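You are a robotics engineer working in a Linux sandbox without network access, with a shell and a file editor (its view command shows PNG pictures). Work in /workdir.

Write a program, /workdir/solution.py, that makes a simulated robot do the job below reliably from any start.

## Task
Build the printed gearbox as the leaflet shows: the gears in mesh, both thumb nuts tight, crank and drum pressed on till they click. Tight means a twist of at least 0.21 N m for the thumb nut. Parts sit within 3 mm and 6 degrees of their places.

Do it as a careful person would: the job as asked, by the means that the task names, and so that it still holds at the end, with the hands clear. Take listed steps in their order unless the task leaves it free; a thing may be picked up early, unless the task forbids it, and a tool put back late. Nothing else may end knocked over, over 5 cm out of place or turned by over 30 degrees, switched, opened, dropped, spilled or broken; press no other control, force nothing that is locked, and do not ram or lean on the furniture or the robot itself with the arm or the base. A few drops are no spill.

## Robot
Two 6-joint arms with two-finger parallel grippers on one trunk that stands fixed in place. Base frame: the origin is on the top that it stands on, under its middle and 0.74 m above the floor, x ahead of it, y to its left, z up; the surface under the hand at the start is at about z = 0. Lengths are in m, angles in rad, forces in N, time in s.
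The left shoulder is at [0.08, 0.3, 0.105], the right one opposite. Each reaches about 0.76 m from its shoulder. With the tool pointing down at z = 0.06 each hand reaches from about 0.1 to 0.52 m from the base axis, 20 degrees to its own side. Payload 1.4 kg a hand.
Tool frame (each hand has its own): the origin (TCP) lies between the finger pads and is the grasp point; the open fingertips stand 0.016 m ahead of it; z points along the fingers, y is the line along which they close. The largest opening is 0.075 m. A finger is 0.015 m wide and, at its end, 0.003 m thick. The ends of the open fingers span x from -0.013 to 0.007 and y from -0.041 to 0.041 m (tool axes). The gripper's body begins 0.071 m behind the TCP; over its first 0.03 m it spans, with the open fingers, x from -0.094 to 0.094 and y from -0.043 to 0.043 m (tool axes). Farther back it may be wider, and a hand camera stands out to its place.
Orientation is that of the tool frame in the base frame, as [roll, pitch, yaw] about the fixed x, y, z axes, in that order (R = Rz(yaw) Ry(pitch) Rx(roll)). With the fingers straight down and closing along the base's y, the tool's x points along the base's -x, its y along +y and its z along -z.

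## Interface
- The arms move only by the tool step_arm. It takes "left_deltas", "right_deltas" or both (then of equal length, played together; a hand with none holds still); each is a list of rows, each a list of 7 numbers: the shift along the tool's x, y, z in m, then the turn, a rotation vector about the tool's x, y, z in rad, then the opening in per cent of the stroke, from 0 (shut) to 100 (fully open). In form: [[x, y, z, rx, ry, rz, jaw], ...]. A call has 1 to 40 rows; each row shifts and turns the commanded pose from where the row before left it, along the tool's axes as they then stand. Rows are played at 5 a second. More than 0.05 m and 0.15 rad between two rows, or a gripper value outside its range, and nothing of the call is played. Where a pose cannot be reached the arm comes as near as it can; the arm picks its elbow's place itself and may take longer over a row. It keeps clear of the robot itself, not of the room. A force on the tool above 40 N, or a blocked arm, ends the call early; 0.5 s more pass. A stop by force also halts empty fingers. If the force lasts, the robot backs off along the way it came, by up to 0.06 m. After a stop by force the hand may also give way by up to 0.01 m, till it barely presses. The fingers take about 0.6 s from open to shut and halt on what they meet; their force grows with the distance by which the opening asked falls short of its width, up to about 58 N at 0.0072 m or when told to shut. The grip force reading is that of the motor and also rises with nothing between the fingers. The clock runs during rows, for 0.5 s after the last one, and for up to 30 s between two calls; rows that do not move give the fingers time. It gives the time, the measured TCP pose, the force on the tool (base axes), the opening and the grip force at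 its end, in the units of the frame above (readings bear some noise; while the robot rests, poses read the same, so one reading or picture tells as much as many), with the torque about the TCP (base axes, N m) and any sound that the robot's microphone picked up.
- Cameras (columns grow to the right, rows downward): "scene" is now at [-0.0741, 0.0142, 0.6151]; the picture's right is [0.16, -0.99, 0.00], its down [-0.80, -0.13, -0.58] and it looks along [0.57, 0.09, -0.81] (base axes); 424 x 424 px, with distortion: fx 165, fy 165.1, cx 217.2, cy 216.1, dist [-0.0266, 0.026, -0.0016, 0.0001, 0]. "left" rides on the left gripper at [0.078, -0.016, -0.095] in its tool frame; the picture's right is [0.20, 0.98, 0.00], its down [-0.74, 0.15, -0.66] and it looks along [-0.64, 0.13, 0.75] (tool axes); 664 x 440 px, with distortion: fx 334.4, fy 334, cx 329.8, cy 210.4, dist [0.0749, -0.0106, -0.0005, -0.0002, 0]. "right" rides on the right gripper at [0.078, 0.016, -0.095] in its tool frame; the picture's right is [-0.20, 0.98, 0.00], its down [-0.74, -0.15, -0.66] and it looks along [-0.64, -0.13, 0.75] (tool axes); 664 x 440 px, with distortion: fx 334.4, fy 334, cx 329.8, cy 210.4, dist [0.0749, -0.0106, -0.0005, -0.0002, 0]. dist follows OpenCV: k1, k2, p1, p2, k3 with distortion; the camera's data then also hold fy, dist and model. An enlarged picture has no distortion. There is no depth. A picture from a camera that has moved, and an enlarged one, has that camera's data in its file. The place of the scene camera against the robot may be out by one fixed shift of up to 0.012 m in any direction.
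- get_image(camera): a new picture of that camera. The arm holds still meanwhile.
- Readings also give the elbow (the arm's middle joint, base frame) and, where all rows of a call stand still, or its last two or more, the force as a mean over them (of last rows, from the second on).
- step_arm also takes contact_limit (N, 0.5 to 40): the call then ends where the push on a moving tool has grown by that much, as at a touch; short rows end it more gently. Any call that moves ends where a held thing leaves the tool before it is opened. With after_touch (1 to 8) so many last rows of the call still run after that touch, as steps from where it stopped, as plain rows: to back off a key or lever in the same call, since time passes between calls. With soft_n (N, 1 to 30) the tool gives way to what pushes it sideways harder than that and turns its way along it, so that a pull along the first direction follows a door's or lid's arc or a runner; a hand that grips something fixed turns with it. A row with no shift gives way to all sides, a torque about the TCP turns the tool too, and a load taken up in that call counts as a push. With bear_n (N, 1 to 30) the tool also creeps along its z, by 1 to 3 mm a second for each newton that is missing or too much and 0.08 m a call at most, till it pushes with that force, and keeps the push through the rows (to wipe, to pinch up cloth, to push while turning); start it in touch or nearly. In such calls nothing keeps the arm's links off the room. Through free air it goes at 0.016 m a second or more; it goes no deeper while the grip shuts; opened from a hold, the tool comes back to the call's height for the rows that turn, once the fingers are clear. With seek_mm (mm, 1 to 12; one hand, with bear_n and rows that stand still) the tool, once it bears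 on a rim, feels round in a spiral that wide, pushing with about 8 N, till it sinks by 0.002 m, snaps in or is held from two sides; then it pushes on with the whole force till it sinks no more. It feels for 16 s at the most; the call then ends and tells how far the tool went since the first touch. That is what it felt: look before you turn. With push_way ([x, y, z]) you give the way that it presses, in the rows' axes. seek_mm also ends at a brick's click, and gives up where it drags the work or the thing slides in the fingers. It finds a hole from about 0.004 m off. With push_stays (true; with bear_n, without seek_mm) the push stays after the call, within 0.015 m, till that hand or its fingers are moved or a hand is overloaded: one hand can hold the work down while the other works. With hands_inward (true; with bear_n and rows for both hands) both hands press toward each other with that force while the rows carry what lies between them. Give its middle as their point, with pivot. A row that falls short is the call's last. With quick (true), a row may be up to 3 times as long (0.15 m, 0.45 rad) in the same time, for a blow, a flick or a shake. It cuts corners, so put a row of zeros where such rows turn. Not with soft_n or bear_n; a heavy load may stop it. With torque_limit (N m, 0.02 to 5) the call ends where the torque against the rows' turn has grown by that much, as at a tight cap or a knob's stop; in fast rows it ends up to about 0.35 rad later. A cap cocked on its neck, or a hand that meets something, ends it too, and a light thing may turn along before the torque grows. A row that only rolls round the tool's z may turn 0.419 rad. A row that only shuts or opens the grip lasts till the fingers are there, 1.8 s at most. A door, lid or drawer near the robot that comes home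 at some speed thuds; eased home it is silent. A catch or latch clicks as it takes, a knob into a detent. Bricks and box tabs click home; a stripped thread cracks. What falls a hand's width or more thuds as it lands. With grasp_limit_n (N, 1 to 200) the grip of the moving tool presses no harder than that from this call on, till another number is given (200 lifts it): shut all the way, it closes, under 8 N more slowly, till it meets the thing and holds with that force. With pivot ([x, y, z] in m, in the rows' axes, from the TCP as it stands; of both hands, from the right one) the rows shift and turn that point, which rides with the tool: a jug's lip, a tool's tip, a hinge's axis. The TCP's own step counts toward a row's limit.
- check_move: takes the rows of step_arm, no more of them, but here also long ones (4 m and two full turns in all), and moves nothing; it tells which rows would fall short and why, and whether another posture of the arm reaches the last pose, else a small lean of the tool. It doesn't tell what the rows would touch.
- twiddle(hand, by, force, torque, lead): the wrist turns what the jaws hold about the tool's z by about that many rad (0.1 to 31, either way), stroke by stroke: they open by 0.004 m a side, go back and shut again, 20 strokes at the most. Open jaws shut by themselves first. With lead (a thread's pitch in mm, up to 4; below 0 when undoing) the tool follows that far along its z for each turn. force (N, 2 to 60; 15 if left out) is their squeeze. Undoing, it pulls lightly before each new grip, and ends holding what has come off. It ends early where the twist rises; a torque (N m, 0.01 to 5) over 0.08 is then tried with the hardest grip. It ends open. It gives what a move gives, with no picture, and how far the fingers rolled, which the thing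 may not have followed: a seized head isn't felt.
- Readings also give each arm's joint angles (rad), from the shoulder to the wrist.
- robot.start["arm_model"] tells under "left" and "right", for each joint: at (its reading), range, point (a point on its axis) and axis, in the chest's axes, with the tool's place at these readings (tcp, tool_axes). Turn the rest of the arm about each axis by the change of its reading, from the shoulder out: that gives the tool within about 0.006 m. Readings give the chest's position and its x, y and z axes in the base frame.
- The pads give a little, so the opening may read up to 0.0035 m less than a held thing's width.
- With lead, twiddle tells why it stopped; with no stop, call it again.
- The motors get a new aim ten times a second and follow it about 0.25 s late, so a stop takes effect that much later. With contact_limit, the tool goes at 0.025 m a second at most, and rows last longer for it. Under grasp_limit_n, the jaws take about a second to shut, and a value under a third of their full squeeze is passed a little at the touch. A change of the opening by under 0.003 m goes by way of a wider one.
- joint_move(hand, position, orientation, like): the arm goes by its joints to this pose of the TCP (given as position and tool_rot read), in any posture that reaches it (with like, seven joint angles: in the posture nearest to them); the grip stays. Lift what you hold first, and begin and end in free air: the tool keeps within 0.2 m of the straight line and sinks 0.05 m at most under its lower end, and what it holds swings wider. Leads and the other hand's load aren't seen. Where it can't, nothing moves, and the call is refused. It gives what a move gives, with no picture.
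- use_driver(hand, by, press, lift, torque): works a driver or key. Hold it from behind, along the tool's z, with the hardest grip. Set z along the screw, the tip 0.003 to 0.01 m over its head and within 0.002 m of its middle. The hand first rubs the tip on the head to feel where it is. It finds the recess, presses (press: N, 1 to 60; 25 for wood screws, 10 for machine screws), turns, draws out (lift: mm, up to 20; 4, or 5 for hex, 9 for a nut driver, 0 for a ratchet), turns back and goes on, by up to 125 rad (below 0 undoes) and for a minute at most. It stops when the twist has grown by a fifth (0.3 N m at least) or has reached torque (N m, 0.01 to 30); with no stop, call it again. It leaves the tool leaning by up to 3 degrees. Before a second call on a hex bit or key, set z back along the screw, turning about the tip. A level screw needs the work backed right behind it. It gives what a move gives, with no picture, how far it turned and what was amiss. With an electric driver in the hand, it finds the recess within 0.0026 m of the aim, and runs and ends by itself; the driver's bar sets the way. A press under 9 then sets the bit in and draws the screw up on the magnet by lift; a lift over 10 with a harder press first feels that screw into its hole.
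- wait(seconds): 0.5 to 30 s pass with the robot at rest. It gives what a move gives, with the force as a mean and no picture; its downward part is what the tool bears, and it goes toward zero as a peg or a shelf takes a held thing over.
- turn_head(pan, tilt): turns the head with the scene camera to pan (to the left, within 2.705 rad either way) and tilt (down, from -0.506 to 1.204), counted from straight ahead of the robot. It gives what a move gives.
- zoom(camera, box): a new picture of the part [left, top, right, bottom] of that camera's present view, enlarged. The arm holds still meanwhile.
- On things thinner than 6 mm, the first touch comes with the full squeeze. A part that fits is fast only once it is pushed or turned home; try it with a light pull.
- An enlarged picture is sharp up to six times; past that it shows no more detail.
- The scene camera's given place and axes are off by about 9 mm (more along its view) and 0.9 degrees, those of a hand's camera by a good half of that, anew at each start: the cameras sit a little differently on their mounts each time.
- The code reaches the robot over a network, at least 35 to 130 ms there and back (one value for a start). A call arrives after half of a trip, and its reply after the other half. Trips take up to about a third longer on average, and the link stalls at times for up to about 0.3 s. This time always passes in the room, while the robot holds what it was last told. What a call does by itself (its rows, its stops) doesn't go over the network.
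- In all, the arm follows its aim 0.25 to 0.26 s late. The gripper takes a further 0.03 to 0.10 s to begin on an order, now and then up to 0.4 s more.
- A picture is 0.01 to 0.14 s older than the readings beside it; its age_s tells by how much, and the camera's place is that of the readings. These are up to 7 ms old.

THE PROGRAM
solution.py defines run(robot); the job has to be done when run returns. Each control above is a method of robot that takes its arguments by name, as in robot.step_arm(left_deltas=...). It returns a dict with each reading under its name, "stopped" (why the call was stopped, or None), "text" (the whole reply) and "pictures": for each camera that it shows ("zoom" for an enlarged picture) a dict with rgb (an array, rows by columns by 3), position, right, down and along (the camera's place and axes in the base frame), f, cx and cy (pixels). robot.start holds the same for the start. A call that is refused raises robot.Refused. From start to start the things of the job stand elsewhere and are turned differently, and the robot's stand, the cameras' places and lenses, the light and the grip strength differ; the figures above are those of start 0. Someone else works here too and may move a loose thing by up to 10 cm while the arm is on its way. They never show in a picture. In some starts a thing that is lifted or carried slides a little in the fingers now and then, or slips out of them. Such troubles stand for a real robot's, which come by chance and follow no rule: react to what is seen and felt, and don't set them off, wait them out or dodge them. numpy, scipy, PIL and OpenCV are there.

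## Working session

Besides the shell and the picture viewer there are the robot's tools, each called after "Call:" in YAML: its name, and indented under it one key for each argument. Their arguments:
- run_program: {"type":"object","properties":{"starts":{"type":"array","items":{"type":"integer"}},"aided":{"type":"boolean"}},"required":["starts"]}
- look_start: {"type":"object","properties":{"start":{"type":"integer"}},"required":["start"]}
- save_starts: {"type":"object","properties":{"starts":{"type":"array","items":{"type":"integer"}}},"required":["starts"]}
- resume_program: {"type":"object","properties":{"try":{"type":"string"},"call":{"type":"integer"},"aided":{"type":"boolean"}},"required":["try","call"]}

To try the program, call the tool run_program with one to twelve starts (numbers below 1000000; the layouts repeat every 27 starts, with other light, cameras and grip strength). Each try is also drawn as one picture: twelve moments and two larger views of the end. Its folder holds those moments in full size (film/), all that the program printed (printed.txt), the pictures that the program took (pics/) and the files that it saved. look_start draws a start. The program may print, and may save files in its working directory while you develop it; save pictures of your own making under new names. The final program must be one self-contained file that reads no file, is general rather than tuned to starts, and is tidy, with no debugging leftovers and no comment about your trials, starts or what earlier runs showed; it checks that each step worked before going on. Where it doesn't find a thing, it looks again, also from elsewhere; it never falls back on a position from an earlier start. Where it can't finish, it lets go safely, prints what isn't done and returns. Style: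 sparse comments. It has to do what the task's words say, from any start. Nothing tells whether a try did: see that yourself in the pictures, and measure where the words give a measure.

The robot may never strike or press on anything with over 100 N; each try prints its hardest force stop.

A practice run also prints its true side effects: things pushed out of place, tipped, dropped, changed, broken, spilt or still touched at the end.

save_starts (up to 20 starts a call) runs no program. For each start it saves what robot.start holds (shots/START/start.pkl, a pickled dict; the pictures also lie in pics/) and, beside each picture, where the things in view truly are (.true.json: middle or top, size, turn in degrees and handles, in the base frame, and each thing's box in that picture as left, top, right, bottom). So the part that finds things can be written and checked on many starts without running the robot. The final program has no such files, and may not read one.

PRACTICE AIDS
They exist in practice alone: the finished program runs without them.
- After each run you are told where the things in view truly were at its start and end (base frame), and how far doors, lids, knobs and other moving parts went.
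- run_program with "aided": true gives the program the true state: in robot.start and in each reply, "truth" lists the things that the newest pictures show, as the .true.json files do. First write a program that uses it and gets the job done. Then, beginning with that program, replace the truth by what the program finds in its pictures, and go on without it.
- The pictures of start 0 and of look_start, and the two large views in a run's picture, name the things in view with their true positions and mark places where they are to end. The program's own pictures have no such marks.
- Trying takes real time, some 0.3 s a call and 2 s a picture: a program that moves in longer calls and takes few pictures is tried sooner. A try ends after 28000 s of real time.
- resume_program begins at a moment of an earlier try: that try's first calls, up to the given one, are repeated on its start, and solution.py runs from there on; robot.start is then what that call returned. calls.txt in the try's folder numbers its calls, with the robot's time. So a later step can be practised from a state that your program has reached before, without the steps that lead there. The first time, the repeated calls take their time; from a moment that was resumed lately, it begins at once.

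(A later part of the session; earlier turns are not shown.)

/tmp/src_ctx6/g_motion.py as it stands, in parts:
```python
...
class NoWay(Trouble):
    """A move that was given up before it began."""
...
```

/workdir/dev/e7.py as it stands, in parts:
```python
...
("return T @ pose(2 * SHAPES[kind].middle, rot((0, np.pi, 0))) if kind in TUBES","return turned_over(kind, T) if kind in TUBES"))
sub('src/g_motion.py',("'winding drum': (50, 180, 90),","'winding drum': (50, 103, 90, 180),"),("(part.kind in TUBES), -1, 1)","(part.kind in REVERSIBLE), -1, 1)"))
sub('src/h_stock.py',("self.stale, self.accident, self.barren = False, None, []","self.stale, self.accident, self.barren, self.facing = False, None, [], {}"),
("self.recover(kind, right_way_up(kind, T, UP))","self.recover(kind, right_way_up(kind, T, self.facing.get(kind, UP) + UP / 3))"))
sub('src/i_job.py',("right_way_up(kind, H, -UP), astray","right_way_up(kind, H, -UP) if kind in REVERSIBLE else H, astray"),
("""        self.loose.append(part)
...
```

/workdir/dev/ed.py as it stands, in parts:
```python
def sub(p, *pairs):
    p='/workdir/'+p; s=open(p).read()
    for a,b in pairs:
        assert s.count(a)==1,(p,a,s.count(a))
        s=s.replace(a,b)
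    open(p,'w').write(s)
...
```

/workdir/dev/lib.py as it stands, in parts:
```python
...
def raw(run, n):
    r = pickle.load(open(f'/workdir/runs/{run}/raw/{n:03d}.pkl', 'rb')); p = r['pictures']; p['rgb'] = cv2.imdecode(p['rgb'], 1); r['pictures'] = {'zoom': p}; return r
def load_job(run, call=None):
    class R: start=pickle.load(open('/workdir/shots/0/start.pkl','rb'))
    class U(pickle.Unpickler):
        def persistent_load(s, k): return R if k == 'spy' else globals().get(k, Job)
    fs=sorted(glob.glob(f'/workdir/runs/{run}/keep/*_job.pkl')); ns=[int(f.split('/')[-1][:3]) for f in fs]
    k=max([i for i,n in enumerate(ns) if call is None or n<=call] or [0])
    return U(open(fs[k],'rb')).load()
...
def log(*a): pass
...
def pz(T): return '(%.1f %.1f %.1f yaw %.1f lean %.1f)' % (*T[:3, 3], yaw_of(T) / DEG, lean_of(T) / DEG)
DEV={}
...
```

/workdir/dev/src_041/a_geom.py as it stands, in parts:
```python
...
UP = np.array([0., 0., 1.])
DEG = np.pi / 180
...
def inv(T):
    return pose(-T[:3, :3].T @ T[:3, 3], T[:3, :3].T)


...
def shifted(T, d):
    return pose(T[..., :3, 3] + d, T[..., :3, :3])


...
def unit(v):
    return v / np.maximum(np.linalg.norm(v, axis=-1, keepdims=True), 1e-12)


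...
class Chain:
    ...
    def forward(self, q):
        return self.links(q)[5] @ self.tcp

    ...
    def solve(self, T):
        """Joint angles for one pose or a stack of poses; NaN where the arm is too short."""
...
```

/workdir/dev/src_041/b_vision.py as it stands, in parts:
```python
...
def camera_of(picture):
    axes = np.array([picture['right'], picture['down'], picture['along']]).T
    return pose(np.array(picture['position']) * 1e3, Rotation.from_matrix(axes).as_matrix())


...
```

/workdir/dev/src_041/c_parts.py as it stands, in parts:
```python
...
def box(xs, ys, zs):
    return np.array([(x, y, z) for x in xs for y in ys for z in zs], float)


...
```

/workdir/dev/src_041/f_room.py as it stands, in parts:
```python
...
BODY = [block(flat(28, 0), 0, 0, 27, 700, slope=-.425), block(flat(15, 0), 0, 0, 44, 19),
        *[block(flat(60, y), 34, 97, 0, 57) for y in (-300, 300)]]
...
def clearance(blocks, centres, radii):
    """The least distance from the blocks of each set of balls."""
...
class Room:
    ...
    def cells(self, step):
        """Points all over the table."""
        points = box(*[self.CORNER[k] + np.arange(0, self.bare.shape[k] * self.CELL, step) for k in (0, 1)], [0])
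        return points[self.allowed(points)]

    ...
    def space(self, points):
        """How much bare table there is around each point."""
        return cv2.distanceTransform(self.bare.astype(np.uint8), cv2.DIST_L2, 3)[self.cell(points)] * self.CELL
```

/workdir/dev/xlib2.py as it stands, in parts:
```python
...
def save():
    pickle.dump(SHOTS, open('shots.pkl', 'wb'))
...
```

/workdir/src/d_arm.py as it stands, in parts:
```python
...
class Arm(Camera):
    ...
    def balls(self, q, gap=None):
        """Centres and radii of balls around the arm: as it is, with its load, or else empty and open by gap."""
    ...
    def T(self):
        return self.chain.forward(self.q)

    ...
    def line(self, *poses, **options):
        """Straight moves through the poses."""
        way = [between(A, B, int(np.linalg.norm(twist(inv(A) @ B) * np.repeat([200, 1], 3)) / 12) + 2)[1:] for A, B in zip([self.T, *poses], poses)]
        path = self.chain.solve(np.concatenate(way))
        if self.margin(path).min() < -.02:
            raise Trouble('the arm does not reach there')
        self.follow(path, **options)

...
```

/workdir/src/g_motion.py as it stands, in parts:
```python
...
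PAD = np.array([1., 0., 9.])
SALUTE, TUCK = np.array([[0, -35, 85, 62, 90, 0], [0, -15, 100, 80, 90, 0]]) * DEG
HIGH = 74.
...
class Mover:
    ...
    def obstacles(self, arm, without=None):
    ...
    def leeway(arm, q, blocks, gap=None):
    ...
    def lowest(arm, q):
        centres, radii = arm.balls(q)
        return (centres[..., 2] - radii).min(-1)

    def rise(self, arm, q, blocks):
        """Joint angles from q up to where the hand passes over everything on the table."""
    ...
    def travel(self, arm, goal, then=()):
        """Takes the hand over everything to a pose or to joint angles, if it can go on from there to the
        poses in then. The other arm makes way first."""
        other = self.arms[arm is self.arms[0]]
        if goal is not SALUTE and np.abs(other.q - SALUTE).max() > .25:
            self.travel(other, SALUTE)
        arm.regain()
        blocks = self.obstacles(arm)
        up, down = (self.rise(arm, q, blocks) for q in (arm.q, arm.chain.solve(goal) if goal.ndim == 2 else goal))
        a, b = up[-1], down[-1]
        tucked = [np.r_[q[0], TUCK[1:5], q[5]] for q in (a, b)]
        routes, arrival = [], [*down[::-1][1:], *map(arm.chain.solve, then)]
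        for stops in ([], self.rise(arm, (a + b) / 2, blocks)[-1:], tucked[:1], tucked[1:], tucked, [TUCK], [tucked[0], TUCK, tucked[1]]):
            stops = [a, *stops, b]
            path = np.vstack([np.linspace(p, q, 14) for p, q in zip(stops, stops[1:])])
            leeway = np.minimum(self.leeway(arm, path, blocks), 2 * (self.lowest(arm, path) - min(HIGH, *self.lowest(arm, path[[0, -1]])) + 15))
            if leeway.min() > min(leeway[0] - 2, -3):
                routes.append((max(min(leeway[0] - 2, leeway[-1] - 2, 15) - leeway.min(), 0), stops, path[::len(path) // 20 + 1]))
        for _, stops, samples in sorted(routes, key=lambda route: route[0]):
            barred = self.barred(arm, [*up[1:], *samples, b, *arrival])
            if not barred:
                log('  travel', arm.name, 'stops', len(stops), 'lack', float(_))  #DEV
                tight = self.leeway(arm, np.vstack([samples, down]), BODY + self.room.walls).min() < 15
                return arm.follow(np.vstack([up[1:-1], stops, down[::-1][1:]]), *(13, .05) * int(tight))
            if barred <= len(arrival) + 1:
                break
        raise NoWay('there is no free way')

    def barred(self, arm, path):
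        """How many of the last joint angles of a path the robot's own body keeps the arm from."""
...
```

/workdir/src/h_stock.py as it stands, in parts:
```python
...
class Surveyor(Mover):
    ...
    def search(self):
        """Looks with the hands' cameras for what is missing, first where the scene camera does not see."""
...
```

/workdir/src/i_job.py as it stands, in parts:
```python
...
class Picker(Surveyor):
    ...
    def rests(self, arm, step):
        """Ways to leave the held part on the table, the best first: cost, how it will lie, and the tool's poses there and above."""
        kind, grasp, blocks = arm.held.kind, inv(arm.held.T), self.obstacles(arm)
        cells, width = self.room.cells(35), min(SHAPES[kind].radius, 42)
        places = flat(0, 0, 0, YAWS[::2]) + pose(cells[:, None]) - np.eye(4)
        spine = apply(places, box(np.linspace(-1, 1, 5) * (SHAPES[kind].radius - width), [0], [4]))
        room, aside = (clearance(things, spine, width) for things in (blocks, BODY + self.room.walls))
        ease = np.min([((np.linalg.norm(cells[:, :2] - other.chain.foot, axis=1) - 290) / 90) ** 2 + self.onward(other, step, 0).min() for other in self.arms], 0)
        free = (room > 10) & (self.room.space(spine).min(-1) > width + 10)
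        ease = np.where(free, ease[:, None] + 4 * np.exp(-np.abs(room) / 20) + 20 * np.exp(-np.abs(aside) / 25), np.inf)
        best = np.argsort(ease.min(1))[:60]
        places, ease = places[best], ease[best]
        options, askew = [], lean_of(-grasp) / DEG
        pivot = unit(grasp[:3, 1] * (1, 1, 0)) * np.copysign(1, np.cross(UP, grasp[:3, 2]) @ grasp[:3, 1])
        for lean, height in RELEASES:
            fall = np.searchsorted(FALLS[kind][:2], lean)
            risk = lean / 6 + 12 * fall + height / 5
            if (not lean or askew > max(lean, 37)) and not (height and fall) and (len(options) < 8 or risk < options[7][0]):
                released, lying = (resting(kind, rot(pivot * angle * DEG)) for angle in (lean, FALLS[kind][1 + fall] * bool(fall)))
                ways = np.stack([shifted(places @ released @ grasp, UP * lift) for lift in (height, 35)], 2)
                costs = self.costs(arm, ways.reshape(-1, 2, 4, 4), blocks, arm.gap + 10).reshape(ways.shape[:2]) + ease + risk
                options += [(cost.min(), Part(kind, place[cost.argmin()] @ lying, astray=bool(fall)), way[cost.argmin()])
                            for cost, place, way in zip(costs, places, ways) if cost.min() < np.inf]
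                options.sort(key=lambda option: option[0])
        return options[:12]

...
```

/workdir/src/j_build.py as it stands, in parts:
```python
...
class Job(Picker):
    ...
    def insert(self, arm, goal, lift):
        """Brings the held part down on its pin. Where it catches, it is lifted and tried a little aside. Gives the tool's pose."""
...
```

```bash
cd /workdir; cat > dev/t47.py <<'E'
import sys; sys.path.insert(0,'/workdir/dev')
from lib import *
import os
for run,ns in (('042_start0',(164,)),('042_start7',(387,394,420,500))):
    job=load_job(run); arm=job.arms[0]; arm.held=None
    have=sorted(int(os.path.basename(f)[:-4]) for f in glob.glob(f'/workdir/runs/{run}/raw/*.pkl'))
    for n in ns:
        n=max(h for h in have if h<=n); p=raw(run,n)['pictures']['zoom']
        arm.reading=camera_of(p)@inv(arm.mount); arm.angles=arm.chain.solve(arm.reading); arm.gap=75
        b=job.obstacles(arm); up=job.rise(arm,arm.q,b)
        print(run,n,'q',(arm.angles/DEG).round(),'T',pz(arm.T),'low',job.lowest(arm,arm.q).round(),'leeway',job.leeway(arm,up,b),'own',job.leeway(arm,up,BODY[:0] or BODY))
        print((up/DEG).round()[[0,-1]], arm.chain.forward(up)[-1,:3,3])
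E
python3 dev/t47.py; grep -n "^BODY\|^FEET\|^MAST" -A3 src/f_room.py | cut -c1-220; tail -n +1 runs/042_start7/log.txt | awk -F'[][ ]' '$2>=398' | grep -v "search for" | cut -c1-150 | awk '{k=$0; sub(/^\[[^]]*\]/,"",k); if (!(k in s)) print; s[k]=1}' | head -24
```

```text
042_start0 164 q [  8. -18. 138.  72.  96. -27.] T (160.0 326.0 60.3 yaw 143.4 lean 165.8) low 43.0 leeway [6.86 7.5  8.35 9.16 9.16 9.16] own [6.86 7.5  8.35 9.16 9.16 9.16]
[[  8. -17. 138.  71.  97. -28.]
 [  8. -19. 132.  79.  97. -28.]] [159.86 325.98  90.91]
042_start7 379 q [131.  nan  nan  nan 135. -33.] T (nan nan nan yaw nan lean nan) low nan leeway [nan] own [nan]
[[128.  nan  nan  nan 134. -32.]
 [128.  nan  nan  nan 134. -32.]] [nan nan nan]
042_start7 388 q [140. -19. 120.  74. 108.  87.] T (-82.3 161.0 115.0 yaw 130.4 lean 162.7) low 97.0 leeway [40.] own [40.]
[[138. -16. 119.  76. 107.  88.]
 [138. -16. 119.  76. 107.  88.]] [-82.26 161.04 115.04]
042_start7 388 q [140. -19. 120.  74. 108.  87.] T (-82.3 161.0 115.0 yaw 130.4 lean 162.7) low 97.0 leeway [40.] own [40.]
[[138. -16. 119.  76. 107.  88.]
 [138. -16. 119.  76. 107.  88.]] [-82.26 161.04 115.04]
042_start7 388 q [140. -19. 120.  74. 108.  87.] T (-82.3 161.0 115.0 yaw 130.4 lean 162.7) low 97.0 leeway [40.] own [40.]
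[[138. -16. 119.  76. 107.  88.]
 [138. -16. 119.  76. 107.  88.]] [-82.26 161.04 115.04]
16:BODY = [block(flat(28, 0), 0, 0, 27, 700, slope=-.425), block(flat(15, 0), 0, 0, 44, 19),
17-        *[block(flat(60, y), 34, 97, 0, 57) for y in (-300, 300)]]
18:BODY_HULLS = [np.vstack([circle(22, 0, 28), circle(22, 350, -120)]), rod(42, 0, 15, x=15),
19-              *[hull for y in (-300, 300) for hull in (rod(50, 0, 140, x=60, y=y), box((26, 94), (y - 97, y + 97), (0, 15)))]]
20-
21-
[398 784s]    < step_arm {} None left hand out of reach, approached as far as the arm can: row 1 (row 1: the arm would meet the robot's body; short by
[399 784s]   check 15 left hand would fall short: row 2, 3 (row 2: the arm would meet the robot's body; short by 0.036 m and 0.087 rad; another postur
[400 784s]   check 15 left hand would fall short: row 6, 7, 8 (row 6: the arm would meet the robot's body; short by 0.017 m and 0.035 rad; another pos
[401 784s]   check 15 left hand would fall short: row 2, 3 (row 2: the arm would meet the robot's body; short by 0.08 m and 0.14 rad; another posture 
[402 784s]   check 20 left hand would fall short: row 6 (row 6: the arm would meet the robot's body; short by 0.038 m and 0.07 rad; another posture of
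[404 784s]   check 15 left hand would fall short: row 6 (row 6: the arm would meet the robot's body; short by 0.038 m and 0.07 rad; another posture of
[411 784s]   check 15 left hand would fall short: row 2, 3, 4 (row 2: the arm would meet the robot's body; short by 0.033 m and 0.052 rad; another pos
[413 784s]   check 15 left hand would fall short: row 9 (row 9: the arm would meet the robot's body; short by 0.066 m and 0.105 rad; another posture o
[414 784s]   check 15 left hand would fall short: row 2, 3 (row 2: the arm would meet the robot's body; short by 0.066 m and 0.105 rad; another postur
[415 784s]   check 15 left hand would fall short: row 6 (row 6: the arm would meet the robot's body; short by 0.031 m and 0.052 rad; another posture o
[417 784s] TROUBLE Trouble('no winding drum is in reach') 
[421 784s] TROUBLE NoWay('there is no free way') 
[1000 784s]   check 15 left hand would fall short: row 2, 3 (row 2: the arm would meet the robot's body; short by 0.08 m and 0.14 rad; another posture
[1001 784s]   check 20 left hand would fall short: row 6 (row 6: the arm would meet the robot's body; short by 0.038 m and 0.07 rad; another posture o
[1003 784s]   check 15 left hand would fall short: row 6 (row 6: the arm would meet the robot's body; short by 0.038 m and 0.07 rad; another posture o
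```

```bash
cd /workdir; ls runs/042_start7/film; awk -F'[][ ]' '$2>=380 && $2<=398' runs/042_start7/log.txt | grep -e travel -e step_arm | cut -c1-330; python3 -c "
from PIL import Image; import glob
f=sorted(glob.glob('runs/042_start7/film/*'))[-1]; im=Image.open(f); print(im.size); im.resize((im.width*2,im.height*2)).save('pics/a.png')"
```

```text
00_0s.png
01_28s.png
02_79s.png
03_112s.png
04_143s.png
05_178s.png
06_252s.png
07_329s.png
08_407s.png
09_560s.png
10_706s.png
11_865s.png
[381 722s]   travel left stops 5 lack 8.34
[383 763s]    < step_arm {} None left hand out of reach, approached as far as the arm can: row 33 (row 33: the arm would meet the robot's body; short by 0.005 m and 0.035 rad)
[385 764s]   travel left stops 4 lack 5.83
[389 776s]   travel left stops 4 lack 12.67
[390 782s]    < step_arm {} None left hand out of reach, approached as far as the arm can: row 18 (row 18: the arm would meet the robot's body; short by 0.013 m and 0.017 rad)
[397 782s]   travel left stops 3 lack 0.00
[398 784s]    < step_arm {} None left hand out of reach, approached as far as the arm can: row 1 (row 1: the arm would meet the robot's body; short by 0.007 m and 0.017 rad)
(640, 400)
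```

View /workdir/pics/a.png

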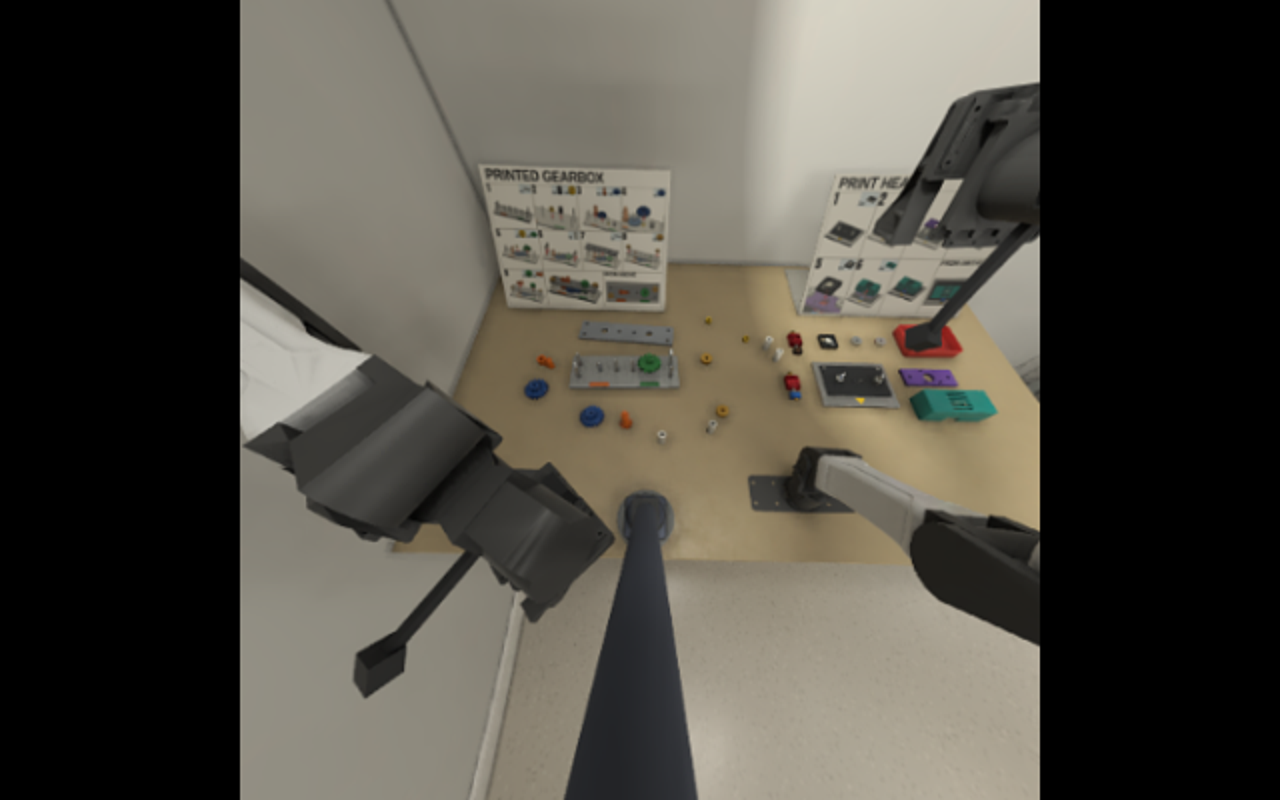

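```bash
cd /workdir
cat > dev/t48.py <<'E'
import sys; sys.path.insert(0,'/workdir/dev')
from lib import *
job=load_job('042_start7'); arm=job.arms[0]; arm.held=None; arm.gap=75
J=np.arange(60,161,15)
print(arm.chain.limits/DEG, [w for w in job.room.walls][:0])
for t in ((-15,100,80,90),(-30,110,82,90),(-35,120,80,90),(-25,120,80,90)):
    for roll in (-90,0,90):
        q=np.array([(j,*t,roll) for j in J])*DEG
        c,r=arm.balls(q)
        print(t,roll,'mast',clearance(BODY[:1],c,r).round(),'own',job.leeway(arm,q[:1],BODY[1:]).round(),'walls',clearance(job.room.walls,c,r).min().round(),'low',job.lowest(arm,q[:1]).round())
E
python3 dev/t48.py; sed -n 20,45p src/f_room.py; grep -n "def cells" -A6 src/f_room.py
```

```text
[[-148.    173.  ]
 [ -88.    118.  ]
 [  22.92  175.  ]
 [ -88.     88.  ]
 [   2.    178.  ]
 [-118.    118.  ]] []
(-15, 100, 80, 90) -90 mast [40. 40. 40. 14. -3. 25. 40.] own [40.] walls 35.0 low [119.]
(-15, 100, 80, 90) 0 mast [40. 40. 40. 20. 11. 32. 40.] own [40.] walls 35.0 low [119.]
(-15, 100, 80, 90) 90 mast [40. 40. 16. -2.  4. 32. 40.] own [40.] walls 35.0 low [119.]
(-30, 110, 82, 90) -90 mast [40. 40. 40. 40. 40. 40. 40.] own [40.] walls -30.0 low [113.]
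(-30, 110, 82, 90) 0 mast [40. 40. 40. 40. 40. 40. 40.] own [40.] walls -30.0 low [113.]
(-30, 110, 82, 90) 90 mast [40. 40. 40. 40. 40. 40. 40.] own [40.] walls -30.0 low [113.]
(-35, 120, 80, 90) -90 mast [40. 40. 40. 40. 40. 40. 40.] own [40.] walls -43.0 low [110.]
(-35, 120, 80, 90) 0 mast [40. 40. 40. 40. 40. 40. 40.] own [21.] walls -43.0 low [110.]
(-35, 120, 80, 90) 90 mast [40. 40. 40. 40. 40. 40. 40.] own [40.] walls -43.0 low [110.]
(-25, 120, 80, 90) -90 mast [40. 40. 40. 40. 36. 40. 40.] own [40.] walls 4.0 low [115.]
(-25, 120, 80, 90) 0 mast [40. 40. 40. 40. 36. 40. 40.] own [21.] walls 4.0 low [115.]
(-25, 120, 80, 90) 90 mast [40. 40. 40. 40. 36. 40. 40.] own [40.] walls 4.0 low [115.]


def blocks_of(kind, T, margin=0.):
    highest = apply(T, SHAPES[kind].vertices)[:, 2].max()
    if kind == 'base':
        return [block(T, 125, 45, margin, 12)] + [block(T @ flat(*SPOTS[k]), 0, 0, 4 + margin, TOPS[k]) for k in SPOTS]
    if kind == 'cover':
        return [block(T, 118, 28, margin, highest)]
    if lean_of(T) > 7 * DEG:
        return [block(pose(middle_of(kind, T)), 0, 0, SHAPES[kind].radius + margin, highest)]
    return [block(T @ flat(x, 0), 0, 0, r + margin, T[2, 3] + top) for x, r, top in COLUMNS[kind]]


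def clearance(blocks, centres, radii):
    """The least distance from the blocks of each set of balls."""
    blocks, flock = np.array(blocks, np.float32), centres.reshape(-1, 3)
    low, high = flock.min(0), flock.max(0)
    apart = np.linalg.norm(blocks[:, :2] - np.clip(blocks[:, :2], low[:2], high[:2]), axis=1) - blocks[:, 3:6].sum(1)
    x, y, yaw, half_x, half_y, radius, top, bottom, slope = blocks[(apart < 90) & (blocks[:, 6] > low[2] - 90)].T
    X, Y, Z = np.moveaxis(centres.astype(np.float32), -1, 0)[..., None]
    u, v = (X - x) * np.cos(yaw) + (Y - y) * np.sin(yaw) - slope * Z, (Y - y) * np.cos(yaw) - (X - x) * np.sin(yaw)
    side = np.hypot(np.maximum(np.abs(u) - half_x, 0), np.maximum(np.abs(v) - half_y, 0)) - radius
    above = np.maximum(Z - top, bottom - Z)
    distance = np.where((side > 0) & (above > 0), np.hypot(side, above), np.maximum(side, above))
    return (distance.min(-1, initial=90) - radii).min(-1)

96:    def cells(self, step):
97-        """Points all over the table."""
98-        points = box(*[self.CORNER[k] + np.arange(0, self.bare.shape[k] * self.CELL, step) for k in (0, 1)], [0])
99-        return points[self.allowed(points)]
100-
101-    def discount(self, points):
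102-        """Counts the small spots at these points as bare table."""
```

```bash
cd /workdir; awk -F'[][ ]' '$2>=203 && $2<=228' runs/042_start7/log.txt | sed 's/array//g' | cut -c1-150; python3 dev/sn.py 042_start7 3 0.6 '20[5-9]_*' '21[0-9]_*' '22[0-7]_*'; sed -n 46,95p src/f_room.py
```

```text
[203 359s] STEP winding drum D right cost 0.63 tilt 8.00 (40, 1.5, 0.0) (295.0 -275.0 0.0 yaw -72.0 lean 0.0)  
[204 359s]   travel right stops 3 lack 0.00
[206 364s]   sight winding drum score 0.84 share 0.99 moved [ 7.3 -8.8 -6.1] (302.3 -283.8 -6.1 yaw -72.5 lean 0.8) no truth
[208 366s]   sight winding drum score 0.94 share 0.98 moved [-0.2  0.2 -0.1] (304.8 -283.2 -1.1 yaw -72.4 lean 0.3) no truth
[210 369s]    < step_arm {} stopped in row 3 (right hand): the force on the tool passed its limit at 44 N (the readings are from after the stop); the 
[210 369s] TROUBLE Stopped('stopped in row 3 (right hand): the force on the tool passed its limit at 44 N (the readings are from after the stop); the 
[210 369s] STEP winding drum D right cost 0.65 tilt 8.00 (40, 1.5, 0.0) (305.1 -283.2 -0.6 yaw -72.4 lean 0.0)  
[212 370s]   travel right stops 2 lack 0.00
[214 373s]   sight winding drum score 0.93 share 0.99 moved [ 0.8 -0.7 -0.1] (305.9 -283.9 -0.7 yaw -71.6 lean 0.8) no truth
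[216 375s]   sight winding drum score 0.94 share 0.99 moved [-0.5  0.1  0.2] (305.7 -283.7 -0.3 yaw -71.8 lean 0.7) no truth
[219 379s]    < step_arm {} stopped in row 3 (right hand): the force on the tool passed its limit at 48 N (the readings are from after the stop); the 
[219 379s] TROUBLE Stopped('stopped in row 3 (right hand): the force on the tool passed its limit at 48 N (the readings are from after the stop); the 
[219 379s] STEP winding drum D right cost 0.73 tilt 8.00 (40, 1.5, 0.0) (305.9 -283.7 -0.3 yaw -71.7 lean 0.0)  
[221 380s]   travel right stops 2 lack 0.00
[223 385s]   sight winding drum score 0.94 share 0.97 moved [-0.2  0.4 -0.3] (305.6 -283.3 -0.5 yaw -72.2 lean 0.3) no truth
[225 386s]   sight winding drum score 0.94 share 0.98 moved [-0.2  0.2  0.3] (305.4 -283.0 -0.1 yaw -72.5 lean 0.2) no truth
[227 389s]   grasp miss [ 0.6 -0.1 -0. ]
[228 391s]   gap 38.90 of 40
6

def edge_line(along, out):
    """The line out = a + b * along that most of the points lie on, and which of them do."""
    slopes = np.linspace(-.2, .2, 81)
    offsets = out - slopes[:, None] * along
    votes = (np.abs(offsets[:, :, None] - offsets[:, None]) < 4).sum(2) - 20 * np.abs(slopes)[:, None]
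    k, i = np.unravel_index(votes.argmax(), votes.shape)
    on = np.abs(offsets[k] - offsets[k, i]) < 7
    return np.median(offsets[k, on]), slopes[k], on


class Room:
    """The table as the scene camera shows it, the walls, and the leaflet that leans at the back."""
    CELL, CORNER = 4., np.array([-160., -520.])

    def __init__(self, views):
        xs, ys = (self.CORNER[k] + self.CELL * np.arange(n) for k, n in enumerate((280, 340)))
        grid = np.stack([*np.meshgrid(xs, ys, indexing='ij'), np.zeros((len(xs), len(ys)))], -1)
        bare, self.seen = np.zeros((2, *grid.shape[:2]), bool)
        for view in sorted(views, key=lambda v: v.f):
            P = view.pixel(grid)
            bare = np.where(view.usable(P), sample(view.colour('table'), P) > .5, bare)
            self.seen |= view.usable(P)
        bare = cv2.morphologyEx(bare.astype(np.uint8), cv2.MORPH_OPEN, np.ones((3, 3)))
        labels = cv2.connectedComponents(bare, connectivity=4)[1]
        sizes = np.bincount(labels.ravel(), bare.ravel())
        self.bare = (sizes > .15 * sizes.max())[labels]

        rows = (xs > 100) & self.bare.any(1)
        a, b, _ = edge_line(xs[rows], np.where(self.bare, ys, -1e3).max(1)[rows] + self.CELL / 2)
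        self.walls = [block(flat(0, a, 0, np.arctan(b)) @ flat(0, 500), 2e3, 500, 5, 2e3)]
        columns = (ys > -330) & (ys < a + b * 500 - 15) & self.bare.any(0)
        ys, depth = ys[columns], np.where(self.bare.T, xs, -1e3).max(1)[columns] + self.CELL / 2
        far = depth > np.percentile(depth, 92) - 40
        a, b, _ = edge_line(ys[far], depth[far])
        self.walls.append(block(flat(a, 0, 0, -np.arctan(b)) @ flat(500, 0), 500, 2e3, 5, 2e3))
        near = depth < a + b * ys - 40
        if near.sum() > 25:
            a, b, on = edge_line(ys[near], depth[near])
            foot = max(np.split(ys[near][on], np.nonzero(np.diff(ys[near][on]) > 80)[0] + 1), key=len)
            self.walls.append(block(flat(a, 0, 0, -np.arctan(b)) @ flat(100, foot[0] + 215), 100, 225, 5, 280, slope=.42))

    def allowed(self, points):
        """Which of the points lie where a part could."""
        inside = clearance(self.walls, points[:, None] * (1, 1, 0), 0) > 0 if len(points) else True
        return inside & (points[:, 0] > -110) & (points[:, 1] > -380) & (np.abs(np.hypot(points[:, 0] - 20, points[:, 1]) - 500) < 455)

    def cell(self, points):
        return tuple(np.moveaxis(np.clip(np.round((points[..., :2] - self.CORNER) / self.CELL), 0, np.array(self.bare.shape) - 1).astype(int), -1, 0))
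```

View /workdir/pics/a.png

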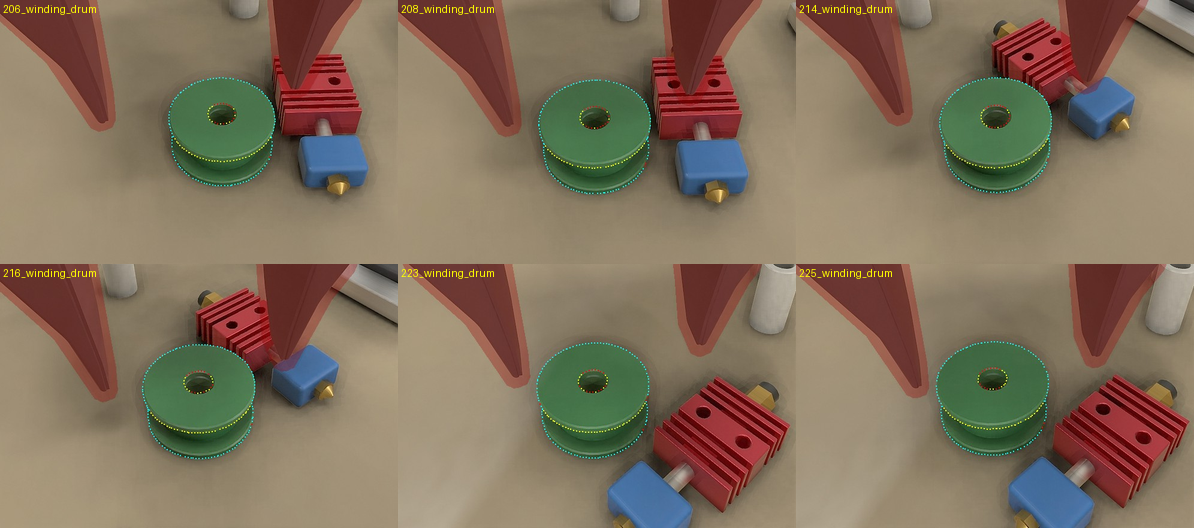

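```bash
cd /workdir/dev; cat > e8.py <<'E'
from ed import *
sub('src/i_job.py',
("""        free = (room > 10) & (self.room.space(spine).min(-1) > width + 10)
        ease = np.where(free, ease[:, None] + 4 * np.exp(-np.abs(room) / 20) + 20 * np.exp(-np.abs(aside) / 25), np.inf)
""","""        ease += (np.maximum(150 - cells[:, 0], 0) / 30) ** 2
        bare = self.room.space(spine).min(-1) - width
        cramp = 4 * np.exp(-np.abs(room) / 20) + 20 * np.exp(-np.abs(aside) / 25) + 6 * np.exp(-np.abs(bare) / 12)
        ease = np.where((room > 10) & (bare > 10), ease[:, None] + cramp, np.inf)
"""))
sub('src/g_motion.py',
("SALUTE, TUCK = np.array([[0, -35, 85, 62, 90, 0], [0, -15, 100, 80, 90, 0]]) * DEG","SALUTE, TUCK, FOLD = np.array([[0, -35, 85, 62, 90, 0], [0, -15, 100, 80, 90, 0], [0, -25, 120, 80, 90, 0]]) * DEG"),
("        tucked = [np.r_[q[0], TUCK[1:5], q[5]] for q in (a, b)]\n","        tucked, folded = ([np.r_[q[0], posture[1:5], q[5]] for q in (a, b)] for posture in (TUCK, FOLD))\n"),
("[TUCK], [tucked[0], TUCK, tucked[1]]):","[TUCK], [tucked[0], TUCK, tucked[1]], folded):"),
("""                break
        raise NoWay('there is no free way')
""","""                break
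        else:
            self.back_out(arm, blocks)
        raise NoWay('there is no free way')

    def back_out(self, arm, blocks):
        \"\"\"Takes a hand that is hemmed in a short way to where it has more room.\"\"\"
        ways = shifted(arm.T, box((-35, 0, 35), (-35, 0, 35), (0, 20))[:, None] * [[.5], [1]])
        costs = self.costs(arm, ways, blocks, None)
        for way in ways[costs.argsort()[:np.sum(costs < 15)]]:
            if not self.barred(arm, arm.chain.solve(way)):
                log('  back out', way[1, :3, 3] - arm.T[:3, 3])  #DEV
                return arm.line(*way, speed=13)
"""))
E
PYTHONPATH=. python3 e8.py; grep -n "def shifted" -A5 ../src/a_geom.py; grep -n "def space" -A5 ../src/f_room.py
cat > st_nut.py <<'E'
import sys; sys.path.insert(0,'/workdir/dev')
from lib import *
import re,collections
R=collections.defaultdict(list)
num=lambda s:np.array([float(x) for x in s.split()])
for f in sorted(sum([glob.glob(f'/workdir/runs/{r}_*/log.txt') for r in sys.argv[1:]],[])):
    run=f.split('/')[-2]; kind=None; tries=[]
    for l in open(f):
        m=re.search(r'\[(\d+) .*  held (.*) share',l)
        if m:
            kind=m[2]; tries=[]; p=raw(run,int(m[1]))['pictures']['zoom']; 
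            n=int(m[1])+1
        m=re.search(r' over \[(.*?)\]',l)
        if m:
            if not tries:
                C=camera_of(raw(run,n)['pictures']['zoom']); hand=1 if 'left' in side else -1
                f_=unit(C[:3,2]*(1,1,0)); A=np.array([f_[:2],[-f_[1],f_[0]]])
            tries.append(A@num(m[1])[:2]*(1,hand))
        m=re.search(r'  base (left|right)',l)
        if m: side=m[1]
        if tries and ('does not go on' in l or '  base ' in l):
            R[kind].append((run,'go on' not in l,np.array(tries))); tries=[]
for k,v in R.items():
    n=np.array([len(t) for _,ok,t in v]); last=np.array([t[-1] for _,ok,t in v if ok and len(t)>1]); first=np.array([t[0] for _,ok,t in v if ok and len(t)==1])
    print(k,len(v),'tries',np.bincount(n)[1:],'failed rounds',sum(not ok for _,ok,_ in v),'late success mean',last.mean(0).round(2) if len(last) else '', 'sd',last.std(0).round(2) if len(last) else '')
print(np.array([t[-1] for _,ok,t in R['thumb nut'] if ok and len(t)>1]).round(1).tolist())
E
python3 st_nut.py 038 040 041
```

```text
49:def shifted(T, d):
50-    return pose(T[..., :3, 3] + d, T[..., :3, :3])
51-
52-
53-def spun(T, centre, angle):
54-    """T turned clockwise, as seen from above, about the upright through centre."""
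107:    def space(self, points):
108-        """How much bare table there is around each point."""
109-        return cv2.distanceTransform(self.bare.astype(np.uint8), cv2.DIST_L2, 3)[self.cell(points)] * self.CELL
long spacer 32 tries [29  3] failed rounds 0 late success mean [ 0.38 -1.22] sd [0.45 0.26]
short spacer 65 tries [45 11  4  1  1  1  1  0  1] failed rounds 1 late success mean [ 0.03 -0.41] sd [0.65 0.95]
input pinion 32 tries [21  7  1  1  1  1] failed rounds 0 late success mean [ 0.61 -0.1 ] sd [0.69 0.77]
double gear 64 tries [57  6  1] failed rounds 0 late success mean [ 0.48 -0.07] sd [0.82 0.95]
output gear 32 tries [26  5  0  1] failed rounds 0 late success mean [ 0.32 -0.2 ] sd [0.8  0.28]
pillar 128 tries [95 20  7  3  0  1  1  1] failed rounds 0 late success mean [ 0.02 -0.08] sd [0.85 0.64]
cover 32 tries [26  4  2] failed rounds 0 late success mean [-0.02  0.32] sd [0.68 0.41]
thumb nut 70 tries [27  9  6  5  6  4  2  3  8] failed rounds 6 late success mean [ 1.15 -0.15] sd [0.77 0.89]
crank 32 tries [27  3  1  0  0  0  0  0  1] failed rounds 0 late success mean [-0.49 -0.02] sd [1.05 0.56]
winding drum 32 tries [29  3] failed rounds 0 late success mean [-0.35 -1.1 ] sd [0.39 1.34]
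[[1.2, -0.5], [1.5, 0.4], [0.1, -0.1], [1.2, 0.0], [0.1, -0.0], [1.9, 0.4], [1.3, 1.2], [1.0, -0.4], [0.2, 2.6], [1.0, 1.0], [0.7, -0.4], [0.3, -1.3], [-0.1, -0.2], [1.4, 1.2], [1.9, -0.2], [1.3, 0.2], [1.0, -0.6], [0.9, -0.1], [1.4, -0.3], [1.2, 0.2], [0.5, -0.1], [3.7, -0.1], [1.2, -0.2], [0.8, -1.4], [1.8, 0.8], [1.3, -1.5], [2.0, -1.9], [1.3, 0.0], [1.6, -0.9], [1.0, -1.1], [1.2, 0.1], [3.1, -1.3], [1.8, 0.1], [0.3, -0.3], [0.2, -1.8], [0.7, 0.7], [0.6, 0.3]]
```

```bash
cd /workdir/dev; cat > st_nut2.py <<'E'
import sys; sys.path.insert(0,'/workdir/dev')
from lib import *
import re,collections
R=collections.defaultdict(list); S=collections.defaultdict(list)
num=lambda s:np.array([float(x) for x in s.split()])
for f in sorted(sum([glob.glob(f'/workdir/runs/{r}_*/log.txt') for r in sys.argv[1:]],[])):
    run=f.split('/')[-2]
    for l in open(f):
        m=re.search(r'\[(\d+) .*  held (.*) share.*moved \[(.*?)\]',l)
        if m: kind=m[2]; n=int(m[1])+1; moved=num(m[3])
        m=re.search(r'  base (left|right)',l)
        if m: side=m[1]
        e=re.findall(r'err \[(.*?)\]',l)
        if '  true ' in l and len(e)==2:
            C=camera_of(raw(run,n)['pictures']['zoom']); hand=1 if 'left' in side else -1
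            f_=unit(C[:3,2]*(1,1,0)); A=np.array([f_,np.cross(UP,f_)*hand,UP])
            R[kind].append(np.r_[A@num(e[0]),A@num(e[1])])
for k,v in R.items():
    v=np.array(v); d=v[:,:3]-v[:,3:]
    print(k,len(v),'held-base mean',np.round(d.mean(0),2).tolist(),'sd',np.round(d.std(0),2).tolist())
E
python3 st_nut2.py 034 037 038 040; grep -n "thumb nut" ../src/c_parts.py; grep -n "^POSTS\|^TOPS\|'base'\|'cover'" -A1 ../src/c_parts.py | cut -c1-240; python3 sn.py 041_start108 2 1 '475_held' '476_base' '586_held' '623_seated'
```

```text
long spacer 37 held-base mean [-0.32, 0.04, 0.91] sd [1.03, 0.84, 0.65]
short spacer 79 held-base mean [0.24, -0.11, 4.68] sd [1.15, 0.87, 13.23]
input pinion 35 held-base mean [0.29, -0.1, -0.03] sd [1.0, 0.8, 0.87]
double gear 68 held-base mean [-0.08, 0.06, 0.33] sd [0.63, 0.79, 0.62]
output gear 33 held-base mean [-0.07, 0.05, 0.05] sd [1.06, 1.13, 0.6]
pillar 131 held-base mean [-0.55, 0.21, 0.73] sd [1.58, 1.96, 0.78]
cover 34 held-base mean [-0.61, 0.35, 0.34] sd [0.7, 0.75, 0.93]
thumb nut 66 held-base mean [0.72, 0.3, -0.28] sd [2.07, 1.73, 0.63]
crank 31 held-base mean [-0.76, 0.24, 1.03] sd [1.02, 1.22, 1.09]
winding drum 18 held-base mean [-0.15, -0.29, 0.73] sd [1.35, 1.18, 0.81]
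53:    'thumb nut': solid('yellow', [rod(13.25, 4.7, 14), rod(8, 0, 8)] + teeth(18, [(13.05, 1.7, 4.65), (14, .6, 4.65)], 9.35),
40:POSTS = {'threaded 1': (-105.15, -17.), 'plain 1': (-105.15, 17.), 'plain 2': (105.15, -17.), 'threaded 2': (105.15, 17.)}
41-SPOTS = {**PINS, **POSTS}
42:TOPS = {'A': 42, 'B': 54, 'C': 54, 'D': 42, 'threaded 1': 66, 'threaded 2': 66, 'plain 1': 54, 'plain 2': 54}
43-LABELS = [(np.array([(x0, -43, 12), (x0 + 44, -43, 12), (x0 + 44, -32, 12), (x0, -32, 12)]), c)
--
48:    'base': Shape([(slab(125, 45, 12, 1.7), 'grey', False)] + [(rod(4, 11, TOPS[k], 0, 1, *SPOTS[k], 24), None, False) for k in SPOTS], BASE_LINES),
49:    'cover': Shape([(slab(118, 28, 8), 'grey', True)], [(circle(8.6 if k in 'AD' else 4.6, 8, *SPOTS[k]), None) for k in SPOTS]),
50-    'pillar': solid('white', [rod(8, 0, 34, .5, .5)], [circle(4.75, 34)]),
4
```

View /workdir/pics/a.png

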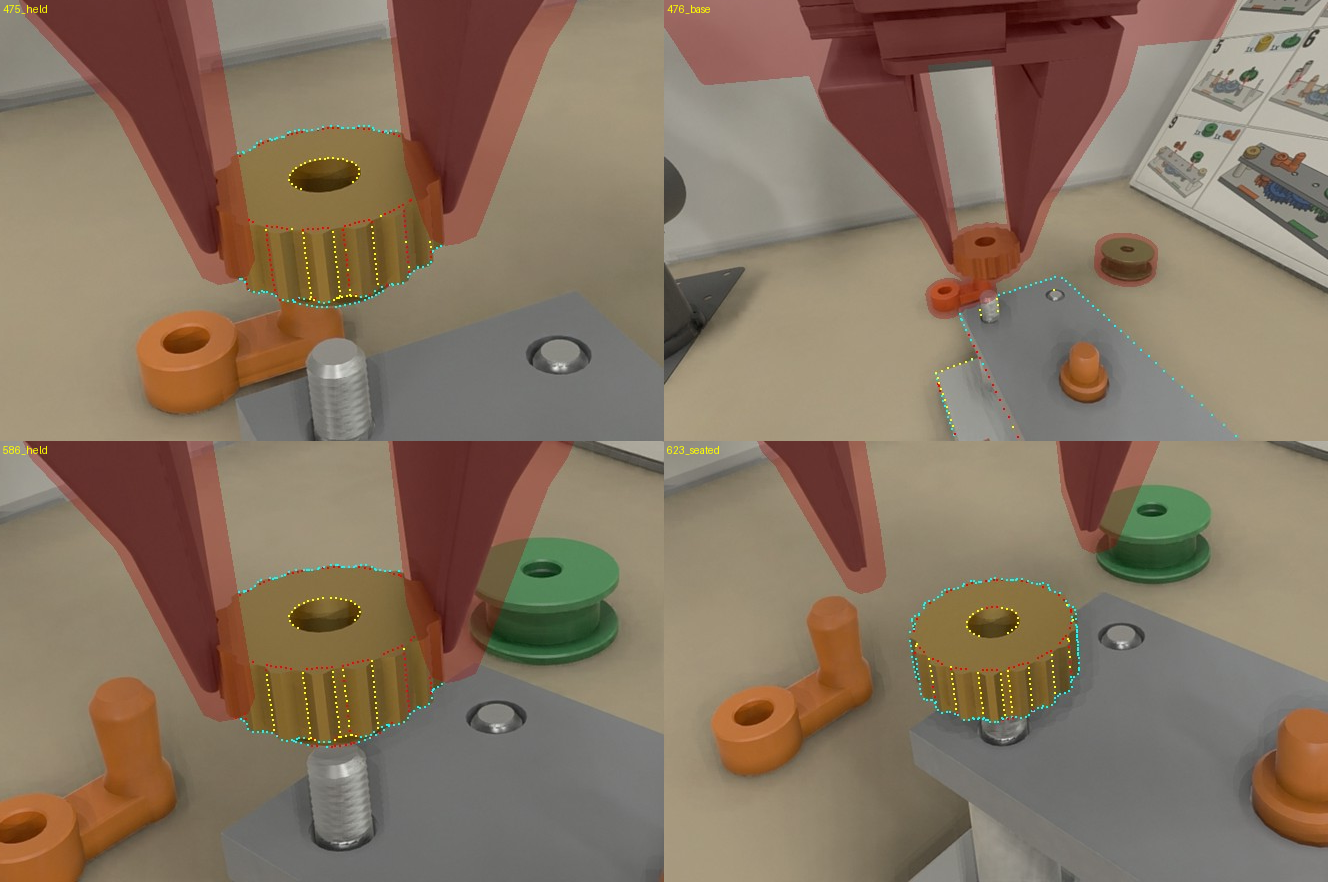

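```bash
cd /workdir
sed -n 1,37p src/c_parts.py | grep -v '^$'; sed -n 53,54p src/c_parts.py; grep -n "class Fit" -A62 src/b_vision.py | cut -d- -f2- | grep -e "self.count" -e "self.share" -e "self.merit" -e "def __init__" -e "self.miss" -e "self.support"; grep -n "def load_job" -A12 dev/lib.py
```

```text
def circle(r, z, x=0., y=0., n=40):
    a = np.arange(n) * 2 * np.pi / n
    return np.c_[x + r * np.cos(a), y + r * np.sin(a), np.full(n, z)]
def rod(r, z0, z1, c0=0., c1=0., x=0., y=0., n=40):
    """A cylinder with the chamfers c0 and c1."""
    return np.vstack([circle(a, z, x, y, n) for a, z in ((r - c0, z0), (r, z0 + c0), (r, z1 - c1), (r - c1, z1))])
def box(xs, ys, zs):
    return np.array([(x, y, z) for x in xs for y in ys for z in zs], float)
def slab(x, y, z, c0=.5, c1=.5):
    return np.vstack([box((c - x, x - c), (c - y, y - c), [h]) for c, h in ((c0, 0), (0, c0), (0, z - c1), (c1, z))])
def teeth(count, sections, z, phase=0.):
    """Sections of a tooth: radius, half width, half height."""
    one = np.vstack([box([r], (-w, w), (z - h, z + h)) for r, w, h in sections])
    return [apply(flat(0, 0, 0, phase + k * 2 * np.pi / count), one) for k in range(count)]
def wheel(z):
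    return [rod(21.8, z, z + 10, .3, .3)] + teeth(20, [(21.3, 2.1, 3.3), (24.4, 1.8, 3.4), (27.4, .6, 3.5), (21.3, .3, 5), (25, .3, 4.4)], z + 5)
def pinion(z, phase=0.):
    return teeth(10, [(9, 1.3, 4.4), (12.3, 1.7, 4.1), (14.85, .5, 4.2), (9, .3, 5), (12.6, .3, 4.8)], z + 5, phase)
def solid(colour, hulls, holes=()):
    return Shape([(v, colour, False) for v in hulls], [(h, None) for h in holes])
    'thumb nut': solid('yellow', [rod(13.25, 4.7, 14), rod(8, 0, 8)] + teeth(18, [(13.05, 1.7, 4.65), (14, .6, 4.65)], 9.35),
                       [circle(4.35, 14), circle(4.35, 0)]),
    def __init__(self, view, shape, guess, sigma, reach, start=None, spacing=5):
        self.share = self.count = self.merit = self.support = 0.
                self.share = 0.
        self.share, self.count, self.merit, self.cover = good[outer].mean(), good.sum(), (good - .35).sum(), np.linalg.inv(H)
        self.support = eigh(borne + 20 * prior, offered + 40 * prior, eigvals_only=True)[0]
        self.X, self.miss, self.weight, self.colour, self.Q, self.n, self.M = X, miss, weight, colour, Q, n, inv(view.camera) @ self.T  #DEV
28:def load_job(run, call=None):
29-    class R: start=pickle.load(open('/workdir/shots/0/start.pkl','rb'))
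30-    class U(pickle.Unpickler):
31-        def persistent_load(s, k): return R if k == 'spy' else globals().get(k, Job)
32-    fs=sorted(glob.glob(f'/workdir/runs/{run}/keep/*_job.pkl')); ns=[int(f.split('/')[-1][:3]) for f in fs]
33-    k=max([i for i,n in enumerate(ns) if call is None or n<=call] or [0])
34-    return U(open(fs[k],'rb')).load()
35-def hand_view(job, run, n, name):
36-    p=raw(run,n)['pictures']['zoom']; arm=job.arms[name=='right']
37-    q=arm.chain.solve(camera_of(p)@inv(arm.mount)); arm.angles=q; arm.slack=0*q; v=View(p,np.float32(arm.table)); v.camera=arm.camera
38-    return arm,v
39-def log(*a): pass
40-def snap(*a): pass
```

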